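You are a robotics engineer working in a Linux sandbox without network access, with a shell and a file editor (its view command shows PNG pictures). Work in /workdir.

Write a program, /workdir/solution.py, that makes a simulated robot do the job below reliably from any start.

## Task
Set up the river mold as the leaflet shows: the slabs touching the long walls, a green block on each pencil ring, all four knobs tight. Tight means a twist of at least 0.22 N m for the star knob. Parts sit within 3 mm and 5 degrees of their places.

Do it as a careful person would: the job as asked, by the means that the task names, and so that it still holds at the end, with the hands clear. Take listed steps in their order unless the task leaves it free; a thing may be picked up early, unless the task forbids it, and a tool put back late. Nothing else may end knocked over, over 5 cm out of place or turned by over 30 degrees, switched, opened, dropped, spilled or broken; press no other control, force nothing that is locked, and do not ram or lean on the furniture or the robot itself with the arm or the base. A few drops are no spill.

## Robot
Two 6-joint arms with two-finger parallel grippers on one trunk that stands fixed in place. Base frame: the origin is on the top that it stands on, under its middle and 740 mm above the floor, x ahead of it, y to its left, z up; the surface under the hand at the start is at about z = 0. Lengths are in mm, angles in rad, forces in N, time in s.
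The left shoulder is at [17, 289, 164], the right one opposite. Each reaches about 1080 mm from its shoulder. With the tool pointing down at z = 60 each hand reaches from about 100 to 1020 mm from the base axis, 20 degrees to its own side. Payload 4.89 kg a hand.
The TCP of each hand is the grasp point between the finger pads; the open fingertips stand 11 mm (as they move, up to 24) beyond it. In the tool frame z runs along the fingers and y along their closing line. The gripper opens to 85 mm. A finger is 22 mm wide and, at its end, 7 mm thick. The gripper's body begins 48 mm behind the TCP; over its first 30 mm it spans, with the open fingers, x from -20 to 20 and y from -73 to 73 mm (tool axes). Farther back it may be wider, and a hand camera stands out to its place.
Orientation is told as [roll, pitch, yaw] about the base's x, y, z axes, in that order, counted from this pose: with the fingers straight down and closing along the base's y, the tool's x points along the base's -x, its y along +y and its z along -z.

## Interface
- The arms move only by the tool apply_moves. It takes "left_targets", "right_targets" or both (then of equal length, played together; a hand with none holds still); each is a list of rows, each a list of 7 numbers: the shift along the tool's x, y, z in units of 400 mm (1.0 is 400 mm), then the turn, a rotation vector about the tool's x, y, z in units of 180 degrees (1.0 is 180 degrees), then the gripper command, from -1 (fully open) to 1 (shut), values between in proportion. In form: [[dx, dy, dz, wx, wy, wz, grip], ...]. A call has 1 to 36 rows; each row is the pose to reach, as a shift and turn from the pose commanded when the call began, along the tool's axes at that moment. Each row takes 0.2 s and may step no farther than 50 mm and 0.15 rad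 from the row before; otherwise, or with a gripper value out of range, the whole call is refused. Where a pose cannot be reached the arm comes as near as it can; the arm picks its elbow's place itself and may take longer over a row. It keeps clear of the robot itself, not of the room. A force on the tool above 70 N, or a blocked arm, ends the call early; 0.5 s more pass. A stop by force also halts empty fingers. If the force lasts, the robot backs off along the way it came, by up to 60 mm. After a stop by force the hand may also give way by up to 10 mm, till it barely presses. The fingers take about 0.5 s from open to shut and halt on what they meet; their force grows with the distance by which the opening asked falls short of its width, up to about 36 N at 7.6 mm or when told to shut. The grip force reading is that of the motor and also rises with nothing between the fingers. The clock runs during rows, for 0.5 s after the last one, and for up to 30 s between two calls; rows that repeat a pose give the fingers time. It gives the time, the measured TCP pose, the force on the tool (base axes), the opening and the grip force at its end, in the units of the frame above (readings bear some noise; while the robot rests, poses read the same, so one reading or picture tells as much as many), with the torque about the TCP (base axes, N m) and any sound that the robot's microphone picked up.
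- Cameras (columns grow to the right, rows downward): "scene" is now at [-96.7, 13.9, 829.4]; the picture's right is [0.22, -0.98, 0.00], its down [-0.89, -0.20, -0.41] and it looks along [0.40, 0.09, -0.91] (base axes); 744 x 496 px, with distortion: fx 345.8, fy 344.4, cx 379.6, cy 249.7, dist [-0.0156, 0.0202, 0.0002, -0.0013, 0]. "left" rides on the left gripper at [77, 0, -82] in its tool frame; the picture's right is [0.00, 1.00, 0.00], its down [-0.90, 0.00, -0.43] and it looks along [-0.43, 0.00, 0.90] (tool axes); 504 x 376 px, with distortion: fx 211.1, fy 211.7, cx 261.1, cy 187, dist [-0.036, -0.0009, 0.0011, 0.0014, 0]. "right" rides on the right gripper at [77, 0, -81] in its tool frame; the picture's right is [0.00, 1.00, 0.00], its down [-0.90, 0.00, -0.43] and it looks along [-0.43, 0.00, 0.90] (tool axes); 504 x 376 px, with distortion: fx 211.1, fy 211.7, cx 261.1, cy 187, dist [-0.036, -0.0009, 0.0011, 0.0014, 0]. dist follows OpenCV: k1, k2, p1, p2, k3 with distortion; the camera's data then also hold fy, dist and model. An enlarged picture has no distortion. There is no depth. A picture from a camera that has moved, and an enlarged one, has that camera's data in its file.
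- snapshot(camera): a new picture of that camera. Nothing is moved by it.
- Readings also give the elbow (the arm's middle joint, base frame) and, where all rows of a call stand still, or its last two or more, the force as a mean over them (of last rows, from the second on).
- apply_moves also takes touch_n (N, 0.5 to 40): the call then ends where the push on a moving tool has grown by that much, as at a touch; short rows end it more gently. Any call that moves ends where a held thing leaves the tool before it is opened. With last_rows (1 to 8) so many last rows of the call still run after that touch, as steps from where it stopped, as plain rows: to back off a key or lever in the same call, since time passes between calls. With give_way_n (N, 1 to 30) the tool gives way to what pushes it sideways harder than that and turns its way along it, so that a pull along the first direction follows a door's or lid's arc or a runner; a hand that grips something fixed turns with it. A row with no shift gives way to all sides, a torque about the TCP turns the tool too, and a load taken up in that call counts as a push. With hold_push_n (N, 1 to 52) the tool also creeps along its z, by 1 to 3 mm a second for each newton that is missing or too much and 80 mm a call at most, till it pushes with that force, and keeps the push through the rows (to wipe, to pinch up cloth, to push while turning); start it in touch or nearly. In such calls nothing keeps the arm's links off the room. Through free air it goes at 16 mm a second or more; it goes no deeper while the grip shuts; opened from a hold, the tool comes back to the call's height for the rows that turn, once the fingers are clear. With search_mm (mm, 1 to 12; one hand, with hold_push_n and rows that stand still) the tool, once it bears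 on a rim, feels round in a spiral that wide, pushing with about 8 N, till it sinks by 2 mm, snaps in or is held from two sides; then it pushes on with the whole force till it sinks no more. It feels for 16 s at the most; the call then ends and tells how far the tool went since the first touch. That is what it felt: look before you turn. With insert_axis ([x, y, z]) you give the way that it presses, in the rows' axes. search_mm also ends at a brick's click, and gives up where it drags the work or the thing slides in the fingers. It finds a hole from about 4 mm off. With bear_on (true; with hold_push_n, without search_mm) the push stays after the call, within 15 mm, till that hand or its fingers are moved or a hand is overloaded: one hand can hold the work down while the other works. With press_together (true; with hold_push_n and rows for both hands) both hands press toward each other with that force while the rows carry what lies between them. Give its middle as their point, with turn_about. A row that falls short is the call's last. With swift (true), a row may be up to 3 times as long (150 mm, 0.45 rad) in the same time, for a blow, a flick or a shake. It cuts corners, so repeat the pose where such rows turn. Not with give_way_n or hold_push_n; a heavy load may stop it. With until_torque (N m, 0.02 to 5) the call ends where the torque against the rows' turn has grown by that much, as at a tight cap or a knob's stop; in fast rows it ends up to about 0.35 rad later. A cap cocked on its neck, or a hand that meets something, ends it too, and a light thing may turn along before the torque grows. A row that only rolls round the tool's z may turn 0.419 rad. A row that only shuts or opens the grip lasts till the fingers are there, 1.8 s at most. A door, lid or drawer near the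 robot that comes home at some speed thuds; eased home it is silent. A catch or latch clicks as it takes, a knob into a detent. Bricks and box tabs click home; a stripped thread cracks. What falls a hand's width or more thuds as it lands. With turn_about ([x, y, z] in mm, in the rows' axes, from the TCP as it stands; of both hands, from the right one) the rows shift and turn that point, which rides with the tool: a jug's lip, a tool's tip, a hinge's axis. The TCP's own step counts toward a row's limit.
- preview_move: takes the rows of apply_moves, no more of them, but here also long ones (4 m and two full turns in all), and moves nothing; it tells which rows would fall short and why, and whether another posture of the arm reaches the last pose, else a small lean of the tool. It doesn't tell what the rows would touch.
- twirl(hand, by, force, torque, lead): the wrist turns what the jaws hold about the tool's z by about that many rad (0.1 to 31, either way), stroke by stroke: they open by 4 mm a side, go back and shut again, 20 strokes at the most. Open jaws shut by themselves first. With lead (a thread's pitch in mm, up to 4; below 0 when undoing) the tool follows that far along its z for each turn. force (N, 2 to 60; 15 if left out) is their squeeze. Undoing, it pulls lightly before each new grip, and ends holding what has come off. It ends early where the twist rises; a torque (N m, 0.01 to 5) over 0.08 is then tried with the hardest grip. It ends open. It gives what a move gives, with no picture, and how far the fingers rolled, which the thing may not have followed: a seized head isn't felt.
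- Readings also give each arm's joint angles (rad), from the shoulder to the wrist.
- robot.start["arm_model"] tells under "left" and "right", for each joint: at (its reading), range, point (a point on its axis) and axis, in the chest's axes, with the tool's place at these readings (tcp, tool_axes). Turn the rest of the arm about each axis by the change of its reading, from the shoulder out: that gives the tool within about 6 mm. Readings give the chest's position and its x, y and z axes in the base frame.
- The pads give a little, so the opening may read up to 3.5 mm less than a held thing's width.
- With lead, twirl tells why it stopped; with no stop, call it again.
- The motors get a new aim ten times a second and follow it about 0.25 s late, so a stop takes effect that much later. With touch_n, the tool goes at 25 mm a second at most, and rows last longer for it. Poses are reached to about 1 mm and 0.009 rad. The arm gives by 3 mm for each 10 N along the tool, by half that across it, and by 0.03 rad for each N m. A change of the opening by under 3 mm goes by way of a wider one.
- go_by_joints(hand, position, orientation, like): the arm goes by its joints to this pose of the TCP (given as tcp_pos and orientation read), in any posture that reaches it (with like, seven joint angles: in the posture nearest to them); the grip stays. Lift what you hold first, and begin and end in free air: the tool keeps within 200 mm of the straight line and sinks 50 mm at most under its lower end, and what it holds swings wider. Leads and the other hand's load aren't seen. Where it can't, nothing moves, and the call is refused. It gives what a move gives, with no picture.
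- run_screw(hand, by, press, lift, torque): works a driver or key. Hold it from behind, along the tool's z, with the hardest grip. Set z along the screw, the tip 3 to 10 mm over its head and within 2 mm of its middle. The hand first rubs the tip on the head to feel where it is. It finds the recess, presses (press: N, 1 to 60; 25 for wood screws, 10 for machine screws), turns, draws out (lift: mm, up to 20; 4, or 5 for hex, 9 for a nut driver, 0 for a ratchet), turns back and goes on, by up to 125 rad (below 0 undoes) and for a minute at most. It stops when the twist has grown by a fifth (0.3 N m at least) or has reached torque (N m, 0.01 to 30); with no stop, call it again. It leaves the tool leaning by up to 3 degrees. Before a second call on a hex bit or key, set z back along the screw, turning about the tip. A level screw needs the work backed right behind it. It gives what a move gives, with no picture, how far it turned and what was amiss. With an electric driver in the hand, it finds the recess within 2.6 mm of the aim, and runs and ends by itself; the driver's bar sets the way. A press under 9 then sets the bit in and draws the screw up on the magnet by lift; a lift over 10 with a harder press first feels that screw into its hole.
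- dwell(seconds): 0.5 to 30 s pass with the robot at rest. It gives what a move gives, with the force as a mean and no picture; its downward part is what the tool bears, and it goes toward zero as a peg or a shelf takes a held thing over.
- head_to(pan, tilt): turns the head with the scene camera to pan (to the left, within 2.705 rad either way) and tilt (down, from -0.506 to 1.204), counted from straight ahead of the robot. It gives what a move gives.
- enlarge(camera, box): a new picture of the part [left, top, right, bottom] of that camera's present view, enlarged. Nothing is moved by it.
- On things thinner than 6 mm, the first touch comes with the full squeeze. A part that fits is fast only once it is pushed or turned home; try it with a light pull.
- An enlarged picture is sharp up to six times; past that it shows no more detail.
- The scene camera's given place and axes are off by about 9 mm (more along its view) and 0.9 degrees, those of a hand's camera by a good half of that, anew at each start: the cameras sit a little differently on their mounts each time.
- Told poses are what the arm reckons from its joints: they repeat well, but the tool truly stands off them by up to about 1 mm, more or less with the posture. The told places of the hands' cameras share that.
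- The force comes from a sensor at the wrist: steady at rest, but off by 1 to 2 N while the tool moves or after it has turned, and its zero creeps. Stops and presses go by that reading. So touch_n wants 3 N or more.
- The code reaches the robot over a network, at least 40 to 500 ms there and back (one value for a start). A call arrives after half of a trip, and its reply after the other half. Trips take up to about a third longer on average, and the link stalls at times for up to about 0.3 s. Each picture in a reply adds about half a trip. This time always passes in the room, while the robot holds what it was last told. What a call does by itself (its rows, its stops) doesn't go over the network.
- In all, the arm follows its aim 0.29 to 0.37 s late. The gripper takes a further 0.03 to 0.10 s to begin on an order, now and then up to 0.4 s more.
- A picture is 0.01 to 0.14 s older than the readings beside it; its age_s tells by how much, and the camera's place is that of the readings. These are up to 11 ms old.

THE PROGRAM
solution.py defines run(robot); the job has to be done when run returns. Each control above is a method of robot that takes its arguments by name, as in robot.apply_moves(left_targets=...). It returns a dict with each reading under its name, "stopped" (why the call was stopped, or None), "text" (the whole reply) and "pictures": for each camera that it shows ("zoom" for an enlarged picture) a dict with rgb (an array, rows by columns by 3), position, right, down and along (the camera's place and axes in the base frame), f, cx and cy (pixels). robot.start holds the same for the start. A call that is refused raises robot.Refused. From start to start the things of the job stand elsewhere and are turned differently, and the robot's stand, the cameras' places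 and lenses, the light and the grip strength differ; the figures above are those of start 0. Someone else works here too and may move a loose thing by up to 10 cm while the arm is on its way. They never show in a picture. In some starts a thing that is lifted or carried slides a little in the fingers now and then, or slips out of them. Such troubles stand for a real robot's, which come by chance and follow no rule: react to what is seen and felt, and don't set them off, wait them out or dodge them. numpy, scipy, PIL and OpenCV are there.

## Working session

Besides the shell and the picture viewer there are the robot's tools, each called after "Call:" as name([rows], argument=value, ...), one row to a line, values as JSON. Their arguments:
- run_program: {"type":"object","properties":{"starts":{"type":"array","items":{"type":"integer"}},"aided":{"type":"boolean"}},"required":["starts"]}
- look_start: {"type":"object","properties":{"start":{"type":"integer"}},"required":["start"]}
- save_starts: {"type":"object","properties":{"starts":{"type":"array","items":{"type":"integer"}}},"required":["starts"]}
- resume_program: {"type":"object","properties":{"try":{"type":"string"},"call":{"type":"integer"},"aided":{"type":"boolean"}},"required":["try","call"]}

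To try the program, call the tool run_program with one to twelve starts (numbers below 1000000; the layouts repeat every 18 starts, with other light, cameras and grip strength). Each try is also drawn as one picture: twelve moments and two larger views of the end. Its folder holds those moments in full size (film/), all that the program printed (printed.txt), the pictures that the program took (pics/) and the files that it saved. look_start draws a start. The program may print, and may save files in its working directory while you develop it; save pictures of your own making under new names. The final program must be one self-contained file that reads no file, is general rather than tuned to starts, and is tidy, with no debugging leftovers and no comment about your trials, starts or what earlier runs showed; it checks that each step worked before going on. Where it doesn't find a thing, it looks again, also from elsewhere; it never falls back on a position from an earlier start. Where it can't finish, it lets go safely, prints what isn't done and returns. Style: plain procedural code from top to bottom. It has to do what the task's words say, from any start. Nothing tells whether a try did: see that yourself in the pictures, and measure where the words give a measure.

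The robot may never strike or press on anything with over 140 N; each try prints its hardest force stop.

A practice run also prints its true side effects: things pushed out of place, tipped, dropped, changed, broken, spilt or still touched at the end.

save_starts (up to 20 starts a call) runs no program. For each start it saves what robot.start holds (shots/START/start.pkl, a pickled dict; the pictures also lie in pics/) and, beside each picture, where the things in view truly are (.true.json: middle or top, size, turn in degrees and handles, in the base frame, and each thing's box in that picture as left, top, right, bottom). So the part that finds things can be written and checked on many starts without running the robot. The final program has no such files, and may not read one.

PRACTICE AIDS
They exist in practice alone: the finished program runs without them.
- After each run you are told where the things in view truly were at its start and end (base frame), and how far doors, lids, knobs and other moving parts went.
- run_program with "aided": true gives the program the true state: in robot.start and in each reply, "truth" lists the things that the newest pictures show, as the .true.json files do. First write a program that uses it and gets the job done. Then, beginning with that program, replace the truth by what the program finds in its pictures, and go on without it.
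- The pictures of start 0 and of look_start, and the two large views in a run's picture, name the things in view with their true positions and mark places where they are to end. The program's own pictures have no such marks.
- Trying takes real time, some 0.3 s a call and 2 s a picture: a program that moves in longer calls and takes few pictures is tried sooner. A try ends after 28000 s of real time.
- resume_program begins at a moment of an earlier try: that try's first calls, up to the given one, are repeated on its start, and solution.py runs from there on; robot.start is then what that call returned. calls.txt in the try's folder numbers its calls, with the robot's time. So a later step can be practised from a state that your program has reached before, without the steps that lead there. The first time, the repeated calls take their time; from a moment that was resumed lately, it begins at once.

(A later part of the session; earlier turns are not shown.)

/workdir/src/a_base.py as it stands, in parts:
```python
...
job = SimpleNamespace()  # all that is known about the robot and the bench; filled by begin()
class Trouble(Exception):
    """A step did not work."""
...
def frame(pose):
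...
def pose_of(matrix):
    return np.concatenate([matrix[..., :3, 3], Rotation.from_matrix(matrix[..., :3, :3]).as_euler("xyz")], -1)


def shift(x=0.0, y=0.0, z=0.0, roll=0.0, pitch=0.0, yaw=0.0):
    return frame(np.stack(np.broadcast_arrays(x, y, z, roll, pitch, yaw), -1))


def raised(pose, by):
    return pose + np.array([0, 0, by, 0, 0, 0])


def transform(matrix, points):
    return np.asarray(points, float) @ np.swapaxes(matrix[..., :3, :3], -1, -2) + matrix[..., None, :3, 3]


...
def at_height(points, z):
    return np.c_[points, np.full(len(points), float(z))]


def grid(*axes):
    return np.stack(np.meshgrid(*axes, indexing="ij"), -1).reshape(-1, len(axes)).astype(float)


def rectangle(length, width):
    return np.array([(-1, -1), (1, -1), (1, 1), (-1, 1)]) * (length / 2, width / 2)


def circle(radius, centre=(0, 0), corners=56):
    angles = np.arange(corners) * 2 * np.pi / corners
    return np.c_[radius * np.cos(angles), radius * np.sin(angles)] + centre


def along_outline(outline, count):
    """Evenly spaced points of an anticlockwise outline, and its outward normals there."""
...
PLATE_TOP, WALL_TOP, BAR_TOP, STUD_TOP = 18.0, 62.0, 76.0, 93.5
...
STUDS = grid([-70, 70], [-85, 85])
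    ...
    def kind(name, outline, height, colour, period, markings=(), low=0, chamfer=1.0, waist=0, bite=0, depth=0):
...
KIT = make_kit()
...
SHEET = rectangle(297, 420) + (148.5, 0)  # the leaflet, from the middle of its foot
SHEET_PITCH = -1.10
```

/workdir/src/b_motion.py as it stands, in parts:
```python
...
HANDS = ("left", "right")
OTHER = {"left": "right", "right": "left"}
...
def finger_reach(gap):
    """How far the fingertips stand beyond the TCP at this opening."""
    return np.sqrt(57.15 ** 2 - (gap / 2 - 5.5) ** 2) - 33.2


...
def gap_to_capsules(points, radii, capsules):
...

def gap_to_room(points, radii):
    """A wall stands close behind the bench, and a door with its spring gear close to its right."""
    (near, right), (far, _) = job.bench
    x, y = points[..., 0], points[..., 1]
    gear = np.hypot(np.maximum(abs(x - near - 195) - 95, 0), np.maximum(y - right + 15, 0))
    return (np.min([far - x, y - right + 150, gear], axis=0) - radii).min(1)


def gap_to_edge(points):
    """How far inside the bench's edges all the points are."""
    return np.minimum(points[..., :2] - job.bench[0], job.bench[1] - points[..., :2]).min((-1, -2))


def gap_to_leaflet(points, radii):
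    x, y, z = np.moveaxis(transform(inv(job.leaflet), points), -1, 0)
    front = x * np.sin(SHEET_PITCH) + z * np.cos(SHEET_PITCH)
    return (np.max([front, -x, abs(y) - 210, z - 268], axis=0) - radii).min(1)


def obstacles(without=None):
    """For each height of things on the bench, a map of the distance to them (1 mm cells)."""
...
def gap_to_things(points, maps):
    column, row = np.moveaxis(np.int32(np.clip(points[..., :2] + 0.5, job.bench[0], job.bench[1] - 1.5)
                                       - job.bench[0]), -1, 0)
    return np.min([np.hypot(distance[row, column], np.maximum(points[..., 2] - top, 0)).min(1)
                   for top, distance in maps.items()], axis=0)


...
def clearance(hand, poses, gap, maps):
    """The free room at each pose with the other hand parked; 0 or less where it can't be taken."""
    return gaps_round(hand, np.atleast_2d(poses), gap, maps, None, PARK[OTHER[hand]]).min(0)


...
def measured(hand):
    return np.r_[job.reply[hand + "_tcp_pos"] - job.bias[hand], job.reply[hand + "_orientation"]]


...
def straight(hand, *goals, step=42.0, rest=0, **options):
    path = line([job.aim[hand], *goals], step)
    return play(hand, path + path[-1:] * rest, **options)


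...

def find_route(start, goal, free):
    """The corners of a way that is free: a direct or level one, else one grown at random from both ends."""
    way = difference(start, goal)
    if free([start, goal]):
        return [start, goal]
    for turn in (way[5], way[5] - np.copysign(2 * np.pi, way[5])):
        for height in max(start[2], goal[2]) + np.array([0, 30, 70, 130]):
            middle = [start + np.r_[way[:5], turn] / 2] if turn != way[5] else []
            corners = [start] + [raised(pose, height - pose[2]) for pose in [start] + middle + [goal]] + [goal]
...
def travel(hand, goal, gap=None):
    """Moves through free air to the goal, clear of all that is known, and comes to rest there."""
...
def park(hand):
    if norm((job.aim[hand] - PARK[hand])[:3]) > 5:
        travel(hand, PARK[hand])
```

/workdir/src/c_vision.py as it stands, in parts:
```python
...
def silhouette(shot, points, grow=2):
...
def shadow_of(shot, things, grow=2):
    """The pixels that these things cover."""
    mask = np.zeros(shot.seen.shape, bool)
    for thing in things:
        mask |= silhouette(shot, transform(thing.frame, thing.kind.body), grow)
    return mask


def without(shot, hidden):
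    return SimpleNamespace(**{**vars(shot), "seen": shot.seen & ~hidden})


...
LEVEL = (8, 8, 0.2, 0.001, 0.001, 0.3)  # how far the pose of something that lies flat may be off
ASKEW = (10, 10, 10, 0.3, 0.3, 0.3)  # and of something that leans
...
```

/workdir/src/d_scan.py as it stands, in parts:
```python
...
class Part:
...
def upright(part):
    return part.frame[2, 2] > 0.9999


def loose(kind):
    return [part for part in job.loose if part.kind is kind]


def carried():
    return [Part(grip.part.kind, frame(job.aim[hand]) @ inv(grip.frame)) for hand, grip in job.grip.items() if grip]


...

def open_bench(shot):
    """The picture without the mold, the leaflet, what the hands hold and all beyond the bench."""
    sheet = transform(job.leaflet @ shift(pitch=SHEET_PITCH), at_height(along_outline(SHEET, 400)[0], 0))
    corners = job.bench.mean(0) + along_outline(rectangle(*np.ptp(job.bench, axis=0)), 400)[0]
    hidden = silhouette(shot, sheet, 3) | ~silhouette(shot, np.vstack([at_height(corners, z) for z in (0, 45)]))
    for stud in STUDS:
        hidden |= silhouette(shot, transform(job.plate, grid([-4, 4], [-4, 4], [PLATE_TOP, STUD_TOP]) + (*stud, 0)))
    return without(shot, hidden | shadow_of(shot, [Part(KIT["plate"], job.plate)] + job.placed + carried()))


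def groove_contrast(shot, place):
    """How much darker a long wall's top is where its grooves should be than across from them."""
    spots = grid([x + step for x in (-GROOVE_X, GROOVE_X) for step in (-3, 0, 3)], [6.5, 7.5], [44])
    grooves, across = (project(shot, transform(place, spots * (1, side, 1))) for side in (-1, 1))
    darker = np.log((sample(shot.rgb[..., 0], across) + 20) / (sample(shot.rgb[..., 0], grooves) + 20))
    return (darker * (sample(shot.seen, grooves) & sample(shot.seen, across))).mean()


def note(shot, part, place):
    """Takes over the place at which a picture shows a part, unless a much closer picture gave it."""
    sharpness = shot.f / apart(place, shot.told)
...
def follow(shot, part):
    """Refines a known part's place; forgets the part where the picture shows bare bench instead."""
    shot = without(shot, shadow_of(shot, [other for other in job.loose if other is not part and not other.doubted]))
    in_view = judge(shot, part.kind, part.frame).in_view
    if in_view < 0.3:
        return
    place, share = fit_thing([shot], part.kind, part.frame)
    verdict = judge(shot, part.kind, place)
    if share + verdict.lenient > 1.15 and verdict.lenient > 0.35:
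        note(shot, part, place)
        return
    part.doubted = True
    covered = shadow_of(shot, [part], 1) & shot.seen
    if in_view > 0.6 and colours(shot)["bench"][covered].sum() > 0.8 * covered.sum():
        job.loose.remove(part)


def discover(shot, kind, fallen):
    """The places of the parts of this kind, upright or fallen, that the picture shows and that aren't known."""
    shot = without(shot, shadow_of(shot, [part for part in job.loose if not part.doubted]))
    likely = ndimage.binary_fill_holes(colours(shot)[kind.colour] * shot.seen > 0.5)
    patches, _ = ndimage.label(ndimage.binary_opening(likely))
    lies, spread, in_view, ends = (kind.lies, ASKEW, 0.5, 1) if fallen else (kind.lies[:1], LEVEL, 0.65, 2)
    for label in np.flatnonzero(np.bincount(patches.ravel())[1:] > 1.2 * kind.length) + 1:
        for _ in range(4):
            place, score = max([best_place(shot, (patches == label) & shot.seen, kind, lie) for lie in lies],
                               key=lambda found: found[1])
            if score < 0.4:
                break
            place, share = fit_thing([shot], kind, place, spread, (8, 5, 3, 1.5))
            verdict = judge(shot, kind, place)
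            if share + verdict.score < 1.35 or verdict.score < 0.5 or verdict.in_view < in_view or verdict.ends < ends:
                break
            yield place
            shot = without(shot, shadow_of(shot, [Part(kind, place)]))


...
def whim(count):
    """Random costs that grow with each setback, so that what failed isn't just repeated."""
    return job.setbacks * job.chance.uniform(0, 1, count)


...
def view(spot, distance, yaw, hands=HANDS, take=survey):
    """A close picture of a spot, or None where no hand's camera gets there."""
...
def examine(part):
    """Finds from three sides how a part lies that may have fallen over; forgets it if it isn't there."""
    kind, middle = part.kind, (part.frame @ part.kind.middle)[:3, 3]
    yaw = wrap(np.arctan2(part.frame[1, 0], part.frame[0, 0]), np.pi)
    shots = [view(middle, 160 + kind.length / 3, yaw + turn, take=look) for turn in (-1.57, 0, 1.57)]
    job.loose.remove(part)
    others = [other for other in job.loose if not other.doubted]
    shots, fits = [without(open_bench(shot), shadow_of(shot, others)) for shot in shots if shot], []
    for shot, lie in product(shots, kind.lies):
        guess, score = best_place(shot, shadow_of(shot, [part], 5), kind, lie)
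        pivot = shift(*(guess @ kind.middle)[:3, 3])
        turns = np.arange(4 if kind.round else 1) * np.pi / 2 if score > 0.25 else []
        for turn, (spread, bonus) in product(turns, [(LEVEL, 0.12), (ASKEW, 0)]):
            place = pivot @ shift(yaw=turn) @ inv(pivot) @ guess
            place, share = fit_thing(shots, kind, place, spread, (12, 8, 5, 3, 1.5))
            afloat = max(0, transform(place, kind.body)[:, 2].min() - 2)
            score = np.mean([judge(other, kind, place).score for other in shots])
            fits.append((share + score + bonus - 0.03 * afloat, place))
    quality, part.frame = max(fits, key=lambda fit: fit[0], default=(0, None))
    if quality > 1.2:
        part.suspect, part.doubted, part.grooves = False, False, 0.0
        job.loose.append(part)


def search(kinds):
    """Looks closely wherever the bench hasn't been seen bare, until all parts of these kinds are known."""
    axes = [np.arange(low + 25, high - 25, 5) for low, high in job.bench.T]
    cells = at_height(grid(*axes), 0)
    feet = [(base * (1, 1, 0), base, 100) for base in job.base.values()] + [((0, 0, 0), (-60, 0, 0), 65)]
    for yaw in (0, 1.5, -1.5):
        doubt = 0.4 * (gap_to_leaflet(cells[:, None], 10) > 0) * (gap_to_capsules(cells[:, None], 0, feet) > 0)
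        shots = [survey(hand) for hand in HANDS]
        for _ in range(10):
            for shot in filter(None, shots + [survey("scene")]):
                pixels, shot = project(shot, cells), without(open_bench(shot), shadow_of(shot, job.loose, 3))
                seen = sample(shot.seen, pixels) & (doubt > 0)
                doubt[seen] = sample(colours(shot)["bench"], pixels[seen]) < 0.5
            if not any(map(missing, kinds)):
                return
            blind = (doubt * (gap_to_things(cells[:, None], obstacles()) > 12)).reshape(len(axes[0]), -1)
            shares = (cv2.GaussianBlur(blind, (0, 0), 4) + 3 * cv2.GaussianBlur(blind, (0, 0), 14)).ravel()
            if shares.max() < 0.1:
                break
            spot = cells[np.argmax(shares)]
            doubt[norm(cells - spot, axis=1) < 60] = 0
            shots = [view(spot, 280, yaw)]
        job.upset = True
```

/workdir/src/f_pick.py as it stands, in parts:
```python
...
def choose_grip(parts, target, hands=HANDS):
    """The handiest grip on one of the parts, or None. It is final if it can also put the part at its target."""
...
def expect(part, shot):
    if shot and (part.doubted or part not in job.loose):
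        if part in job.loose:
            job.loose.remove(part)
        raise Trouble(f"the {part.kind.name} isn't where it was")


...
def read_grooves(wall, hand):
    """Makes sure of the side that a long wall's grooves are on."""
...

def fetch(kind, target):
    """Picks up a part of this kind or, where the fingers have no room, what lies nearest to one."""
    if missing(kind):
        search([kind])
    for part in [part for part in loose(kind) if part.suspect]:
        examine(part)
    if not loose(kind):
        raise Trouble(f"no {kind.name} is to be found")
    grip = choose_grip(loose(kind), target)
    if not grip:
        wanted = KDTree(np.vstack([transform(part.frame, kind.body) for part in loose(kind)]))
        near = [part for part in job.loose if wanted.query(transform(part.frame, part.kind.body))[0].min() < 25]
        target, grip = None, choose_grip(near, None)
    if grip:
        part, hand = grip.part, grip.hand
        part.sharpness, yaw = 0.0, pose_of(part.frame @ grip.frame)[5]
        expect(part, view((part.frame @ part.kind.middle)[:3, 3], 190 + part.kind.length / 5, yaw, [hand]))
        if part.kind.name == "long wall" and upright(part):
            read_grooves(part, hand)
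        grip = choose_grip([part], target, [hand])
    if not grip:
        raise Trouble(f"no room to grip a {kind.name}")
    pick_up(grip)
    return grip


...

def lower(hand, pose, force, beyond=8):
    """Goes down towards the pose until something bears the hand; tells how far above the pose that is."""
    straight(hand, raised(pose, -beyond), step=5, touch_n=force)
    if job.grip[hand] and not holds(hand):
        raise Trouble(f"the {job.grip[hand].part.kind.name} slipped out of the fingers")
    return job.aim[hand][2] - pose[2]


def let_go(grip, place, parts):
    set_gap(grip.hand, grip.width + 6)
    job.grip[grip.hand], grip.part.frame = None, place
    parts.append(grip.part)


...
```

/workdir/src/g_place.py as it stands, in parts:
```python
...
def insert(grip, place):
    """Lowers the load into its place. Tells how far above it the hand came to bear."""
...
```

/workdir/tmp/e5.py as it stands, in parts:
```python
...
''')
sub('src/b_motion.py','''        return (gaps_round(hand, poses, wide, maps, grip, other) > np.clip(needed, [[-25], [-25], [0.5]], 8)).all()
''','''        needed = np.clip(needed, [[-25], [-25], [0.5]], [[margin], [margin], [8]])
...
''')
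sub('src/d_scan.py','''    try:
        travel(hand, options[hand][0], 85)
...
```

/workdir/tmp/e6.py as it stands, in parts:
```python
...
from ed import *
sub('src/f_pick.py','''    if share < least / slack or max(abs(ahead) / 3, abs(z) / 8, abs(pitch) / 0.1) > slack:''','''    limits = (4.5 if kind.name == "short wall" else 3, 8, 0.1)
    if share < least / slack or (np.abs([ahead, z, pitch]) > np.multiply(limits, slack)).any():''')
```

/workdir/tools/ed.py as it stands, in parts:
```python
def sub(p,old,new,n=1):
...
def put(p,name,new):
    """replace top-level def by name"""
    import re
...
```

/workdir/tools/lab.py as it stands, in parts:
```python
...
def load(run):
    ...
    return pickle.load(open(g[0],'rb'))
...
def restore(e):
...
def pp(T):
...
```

View /workdir/tmp/m1.png

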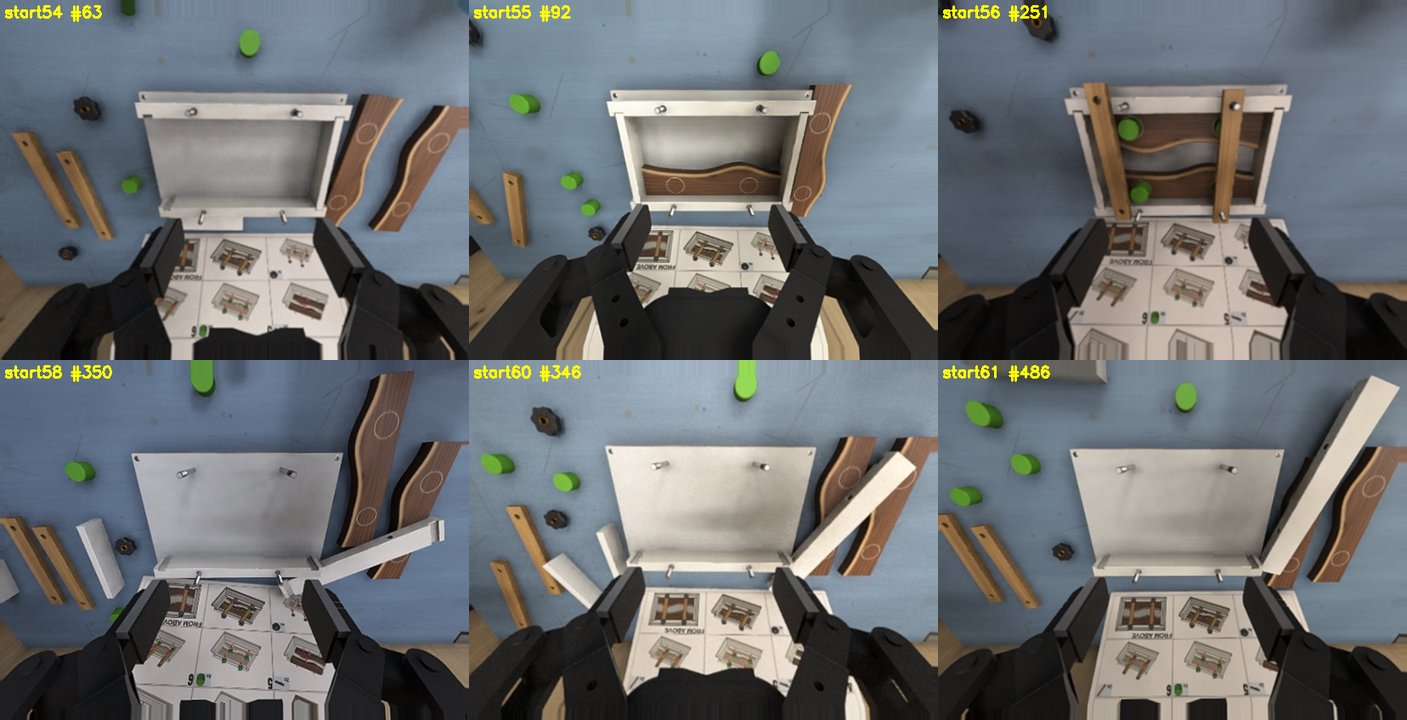

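```bash
cd /workdir && cp -r src tmp/src_023 && cat > tmp/e8.py <<'EOF'
import sys; sys.path.insert(0,'tools')
from ed import *
D='src/d_scan.py'
sub(D,'''def loose(kind):''','''def propped(part):
    """Whether a part leans or lies on something other than the bench."""
    return not any(abs((part.frame @ inv(lie))[2] - (0, 0, 1, 0)) @ (100, 100, 0, 1) < 2 for lie in part.kind.lies)


def loose(kind):''')
put(D,'open_bench','''
def open_bench(shot):
    """The picture without the studs, the leaflet, what the hands hold and all beyond the bench."""
    sheet = transform(job.leaflet @ shift(pitch=SHEET_PITCH), at_height(along_outline(SHEET, 400)[0], 0))
    corners = job.bench.mean(0) + along_outline(rectangle(*np.ptp(job.bench, axis=0)), 400)[0]
    hidden = silhouette(shot, sheet, 3) | ~silhouette(shot, np.vstack([at_height(corners, z) for z in (0, 45)]))
    for stud in STUDS:
        hidden |= silhouette(shot, transform(job.plate, grid([-4, 4], [-4, 4], [PLATE_TOP, STUD_TOP]) + (*stud, 0)))
    return without(shot, hidden | shadow_of(shot, carried()))


def without_known(shot, but=None, colour=None):
    """The picture without the mold and the known parts. For a part that may lie on top of them,
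    only those of its own colour are left out."""
    things = [part for part in job.placed + job.loose
              if part is not but and not part.doubted and colour in (None, part.kind.colour)]
    if colour in (None, "white"):
        things.append(Part(KIT["plate"], job.plate))
    return without(shot, shadow_of(shot, things))
''')
sub(D,'''    shot = without(shot, shadow_of(shot, [other for other in job.loose if other is not part and not other.doubted]))
''','''    shot = without_known(shot, part, part.kind.colour if propped(part) else None)
''')
sub(D,'''    shot = without(shot, shadow_of(shot, [part for part in job.loose if not part.doubted]))
''','''    shot = without_known(shot, colour=kind.colour if fallen else None)
''')
sub(D,'''    lies, spread, in_view, ends = (kind.lies, ASKEW, 0.5, 1) if fallen else (kind.lies[:1], LEVEL, 0.65, 2)
''','''    lies, spread, in_view, ends = kind.lies[:1], LEVEL, 0.65, 2
    if fallen:
        lies, spread, in_view, ends = [shift(z=z) @ lie for z in (0, 19, 38, 62) for lie in kind.lies], ASKEW, 0.45, 1
''')
sub(D,'''    others = [other for other in job.loose if not other.doubted]
    shots, fits = [without(open_bench(shot), shadow_of(shot, others)) for shot in shots if shot], []
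    for shot, lie in product(shots, kind.lies):
''','''    shots, fits, maps = [without_known(open_bench(shot), colour=kind.colour) for shot in shots if shot], [], obstacles()
    lifts = middle[2] - (kind.lies @ kind.middle)[:, 2, 3]
    for shot, lie in product(shots, [*kind.lies, *(shift(z=lifts) @ kind.lies)[lifts > 8]]):
''')
sub(D,'''            afloat = max(0, transform(place, kind.body)[:, 2].min() - 2)
''','''            body = transform(place, kind.body)
            afloat = max(0, min(body[:, 2].min(), *gap_to_things(body[None], maps)) - 2)
''')
sub(D,'''            fits.append((share + score + bonus - 0.03 * afloat, place))
''','''            fits.append((share + score + 0.12 * (not propped(Part(kind, place))) - 0.03 * afloat, place))
''')
sub(D,'for turn, (spread, bonus) in product(turns, [(LEVEL, 0.12), (ASKEW, 0)]):','for turn, spread in product(turns, (LEVEL, ASKEW)):')
sub(D,'''without(open_bench(shot), shadow_of(shot, job.loose, 3))''','''without_known(open_bench(shot))''')
sub(D,'''    for yaw in (0, 1.5, -1.5):
        doubt''','''    for yaw, berth in (0, 12), (1.5, -1), (-1.5, -1):  # at first it keeps away from known things
        doubt''')
sub(D,'obstacles()) > 12))','obstacles()) > berth))')
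F='src/f_pick.py'
sub(F,'''def fetch(kind, target):''','''def drag_free(part):
    """Draws a part that is too hemmed in to be gripped into the open, with the shut fingers on its top."""
    body, maps = transform(part.frame, part.kind.body), obstacles(part)
    low, high = body[:, 2].min(), body[:, 2].max()
    x, y, _ = (part.frame @ part.kind.middle)[:3, 3]
    ways = at_height(np.vstack([circle(far, corners=24) for far in (35, 70, 120)]), 0)
    swept = np.linspace(0 * ways, ways, 9)[:, :, None] + body * (1, 1, 0)
    points = swept.reshape(-1, 1, 3)
    gaps = np.min([gap_to_things(points, {top: maps[top] for top in maps if top > low + 5}), gap_to_feet(points),
                   gap_to_leaflet(points, 10), gap_to_edge(points) - 20], axis=0).reshape(swept.shape[:3])
    rubs = (gaps <= 0).mean(2)
    costs = 20 * (rubs.max(0) - rubs[0]) + np.exp(-gaps[-1] / 25).mean(1) + norm(ways, axis=1) / 1000
    options = []
    for hand, k, yaw in product(HANDS, np.argsort(costs)[:8], np.arange(-6, 6) * np.pi / 6):
        pose, way = np.r_[x, y, high + finger_reach(0), 0, 0, yaw], np.r_[ways[k], 0, 0, 0]
        if clearance(hand, np.linspace(pose, pose + way, 6), 0, maps).min() > 3:
            options.append((costs[k] + 0.02 * abs(yaw) + 0.02 * whim(None), hand, pose, way))
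    if not options:
        return
    _, hand, pose, way = min(options, key=lambda option: option[0])
    park(OTHER[hand])
    travel(hand, raised(pose, 20), 0)
    if abs(lower(hand, pose, 6)) < 6:
        straight(hand, job.aim[hand] + way, step=5, hold_push_n=8)
        job.aim[hand], part.frame = measured(hand), frame(way) @ part.frame
    straight(hand, raised(job.aim[hand], 50), step=15, rest=2)
    part.suspect = True


def fetch(kind, target):''')
sub(F,'''    if grip:
        part, hand = grip.part, grip.hand
        part.sharpness, yaw = 0.0, pose_of(part.frame @ grip.frame)[5]
        expect(part, view((part.frame @ part.kind.middle)[:3, 3], 190 + part.kind.length / 5, yaw, [hand]))
        if part.kind.name == "long wall" and upright(part):
            read_grooves(part, hand)
        grip = choose_grip([part], target, [hand])
    if not grip:
''','''    if not grip:
        drag_free(job.chance.choice(loose(kind)))
        raise Trouble(f"a {kind.name} was hemmed in")
    part, hand = grip.part, grip.hand
    part.sharpness, yaw = 0.0, pose_of(part.frame @ grip.frame)[5]
    expect(part, view((part.frame @ part.kind.middle)[:3, 3], 190 + part.kind.length / 5, yaw, [hand]))
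    if part.kind.name == "long wall" and upright(part):
        read_grooves(part, hand)
    grip = choose_grip([part], target, [hand])
    if not grip:
''')
sub(D,'''    feet = [(base * (1, 1, 0), base, 100) for base in job.base.values()] + [((0, 0, 0), (-60, 0, 0), 65)]
''','')
sub(D,'gap_to_capsules(cells[:, None], 0, feet)','gap_to_feet(cells[:, None])')
sub('src/b_motion.py','''def gap_to_room(''','''def gap_to_feet(points):
    feet = [(base * (1, 1, 0), base, 100) for base in job.base.values()] + [((0, 0, 0), (-60, 0, 0), 65)]
    return gap_to_capsules(points, 0, feet)


def gap_to_room(''')
# lower() belongs with the other moves
s=open(F).read(); a=s.index('def lower('); b=s.index('def let_go('); t=s[a:b]; open(F,'w').write(s[:a]+s[b:])
sub('src/b_motion.py','def find_route(',t+'def find_route(')
EOF
python3 tmp/e8.py; ./build.sh tools/dev.py; cat tmp/f7.py; cat > tmp/h1.py <<'EOF'
from lab import *
# discover on the pictures after the last drop
for r,name in (('56','bar'),('58','long wall'),('60','long wall'),('61','long wall'),('62','long wall'),('63','long wall')):
    L=load('023_start'+r); ks=[k for k,e in enumerate(L) if e['shot'].camera!='scene'][-16:]; out=[]; t0=time.time()
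    for k in ks:
        s=restore(L[k]); job.loose=[p for p in job.loose if p.kind.name!=name]
        for p in discover(open_bench(s),KIT[name],True): out.append(pp(p@KIT[name].middle).round().astype(int).tolist())
    print(r,round(time.time()-t0),len(out),out[:7])
EOF
./py tmp/h1.py
```

```text
from lab import *
# replay all examine calls
for r in sorted(glob.glob('runs/'+sys.argv[1]+'_*')):
    L=load(r[5:]); k=0
    while k<len(L):
        if 'examine' not in L[k]['by']: k+=1; continue
        ks=[j for j in range(k,min(k+3,len(L))) if 'examine' in L[j]['by']]; k=ks[-1]+1
        shots=[restore(L[j]) for j in ks]+[None]*2
        S.view=lambda *a,**kw: shots.pop(0)
        c=[p for p in job.loose if p.suspect]; s=shots[0]
        p=min(c,key=lambda p:norm(project(s,[(p.frame@p.kind.middle)[:3,3]])[0]-s.centre))
        t0=time.time(); examine(p)
        if p not in job.loose: print(r[5:],ks,p.kind.name,'lost'); continue
        m=p.frame@p.kind.middle; t=min([t for t in L[ks[0]]['truth'] if NAMES.get(t['name'])==p.kind.name],key=lambda t:norm(t['centre']-m[:3,3]))
        print(r[5:],ks[0],p.kind.name,m[:3,3]-t['centre'],'axis',m[:3,2],t['tilt'],t['yaw'],round(time.time()-t0,1))
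56 18 1 [[360, -10, 69, 1, 0, 1]]
58 28 4 [[449, 313, 34, -93, 0, 118], [450, 313, 32, -89, 0, 118], [453, 333, 14, 78, 1, 116], [448, 312, 31, 89, 0, -63]]
60 32 6 [[402, 310, 23, 90, 0, 150], [404, 306, 31, 89, 0, 150], [402, 306, 30, 93, 1, 151], [404, 305, 30, -79, 2, 151], [405, 306, 31, 92, -1, -31], [403, 305, 32, -91, 0, 150]]
61 25 2 [[327, 309, 31, 92, 0, -16], [327, 308, 31, 92, 0, -16]]
62 33 6 [[340, 408, 44, 1, 0, 21], [340, 407, 42, 0, 0, 21], [329, 391, 24, 10, 0, 21], [340, 407, 43, 0, 0, 21], [342, 411, 40, -3, -1, 21], [339, 408, 42, -2, 0, 21]]
63 40 4 [[387, 425, 42, -1, 0, 157], [387, 425, 42, -1, 0, 157], [390, 425, 42, 0, 4, 152], [388, 422, 43, 3, 0, 158]]
```

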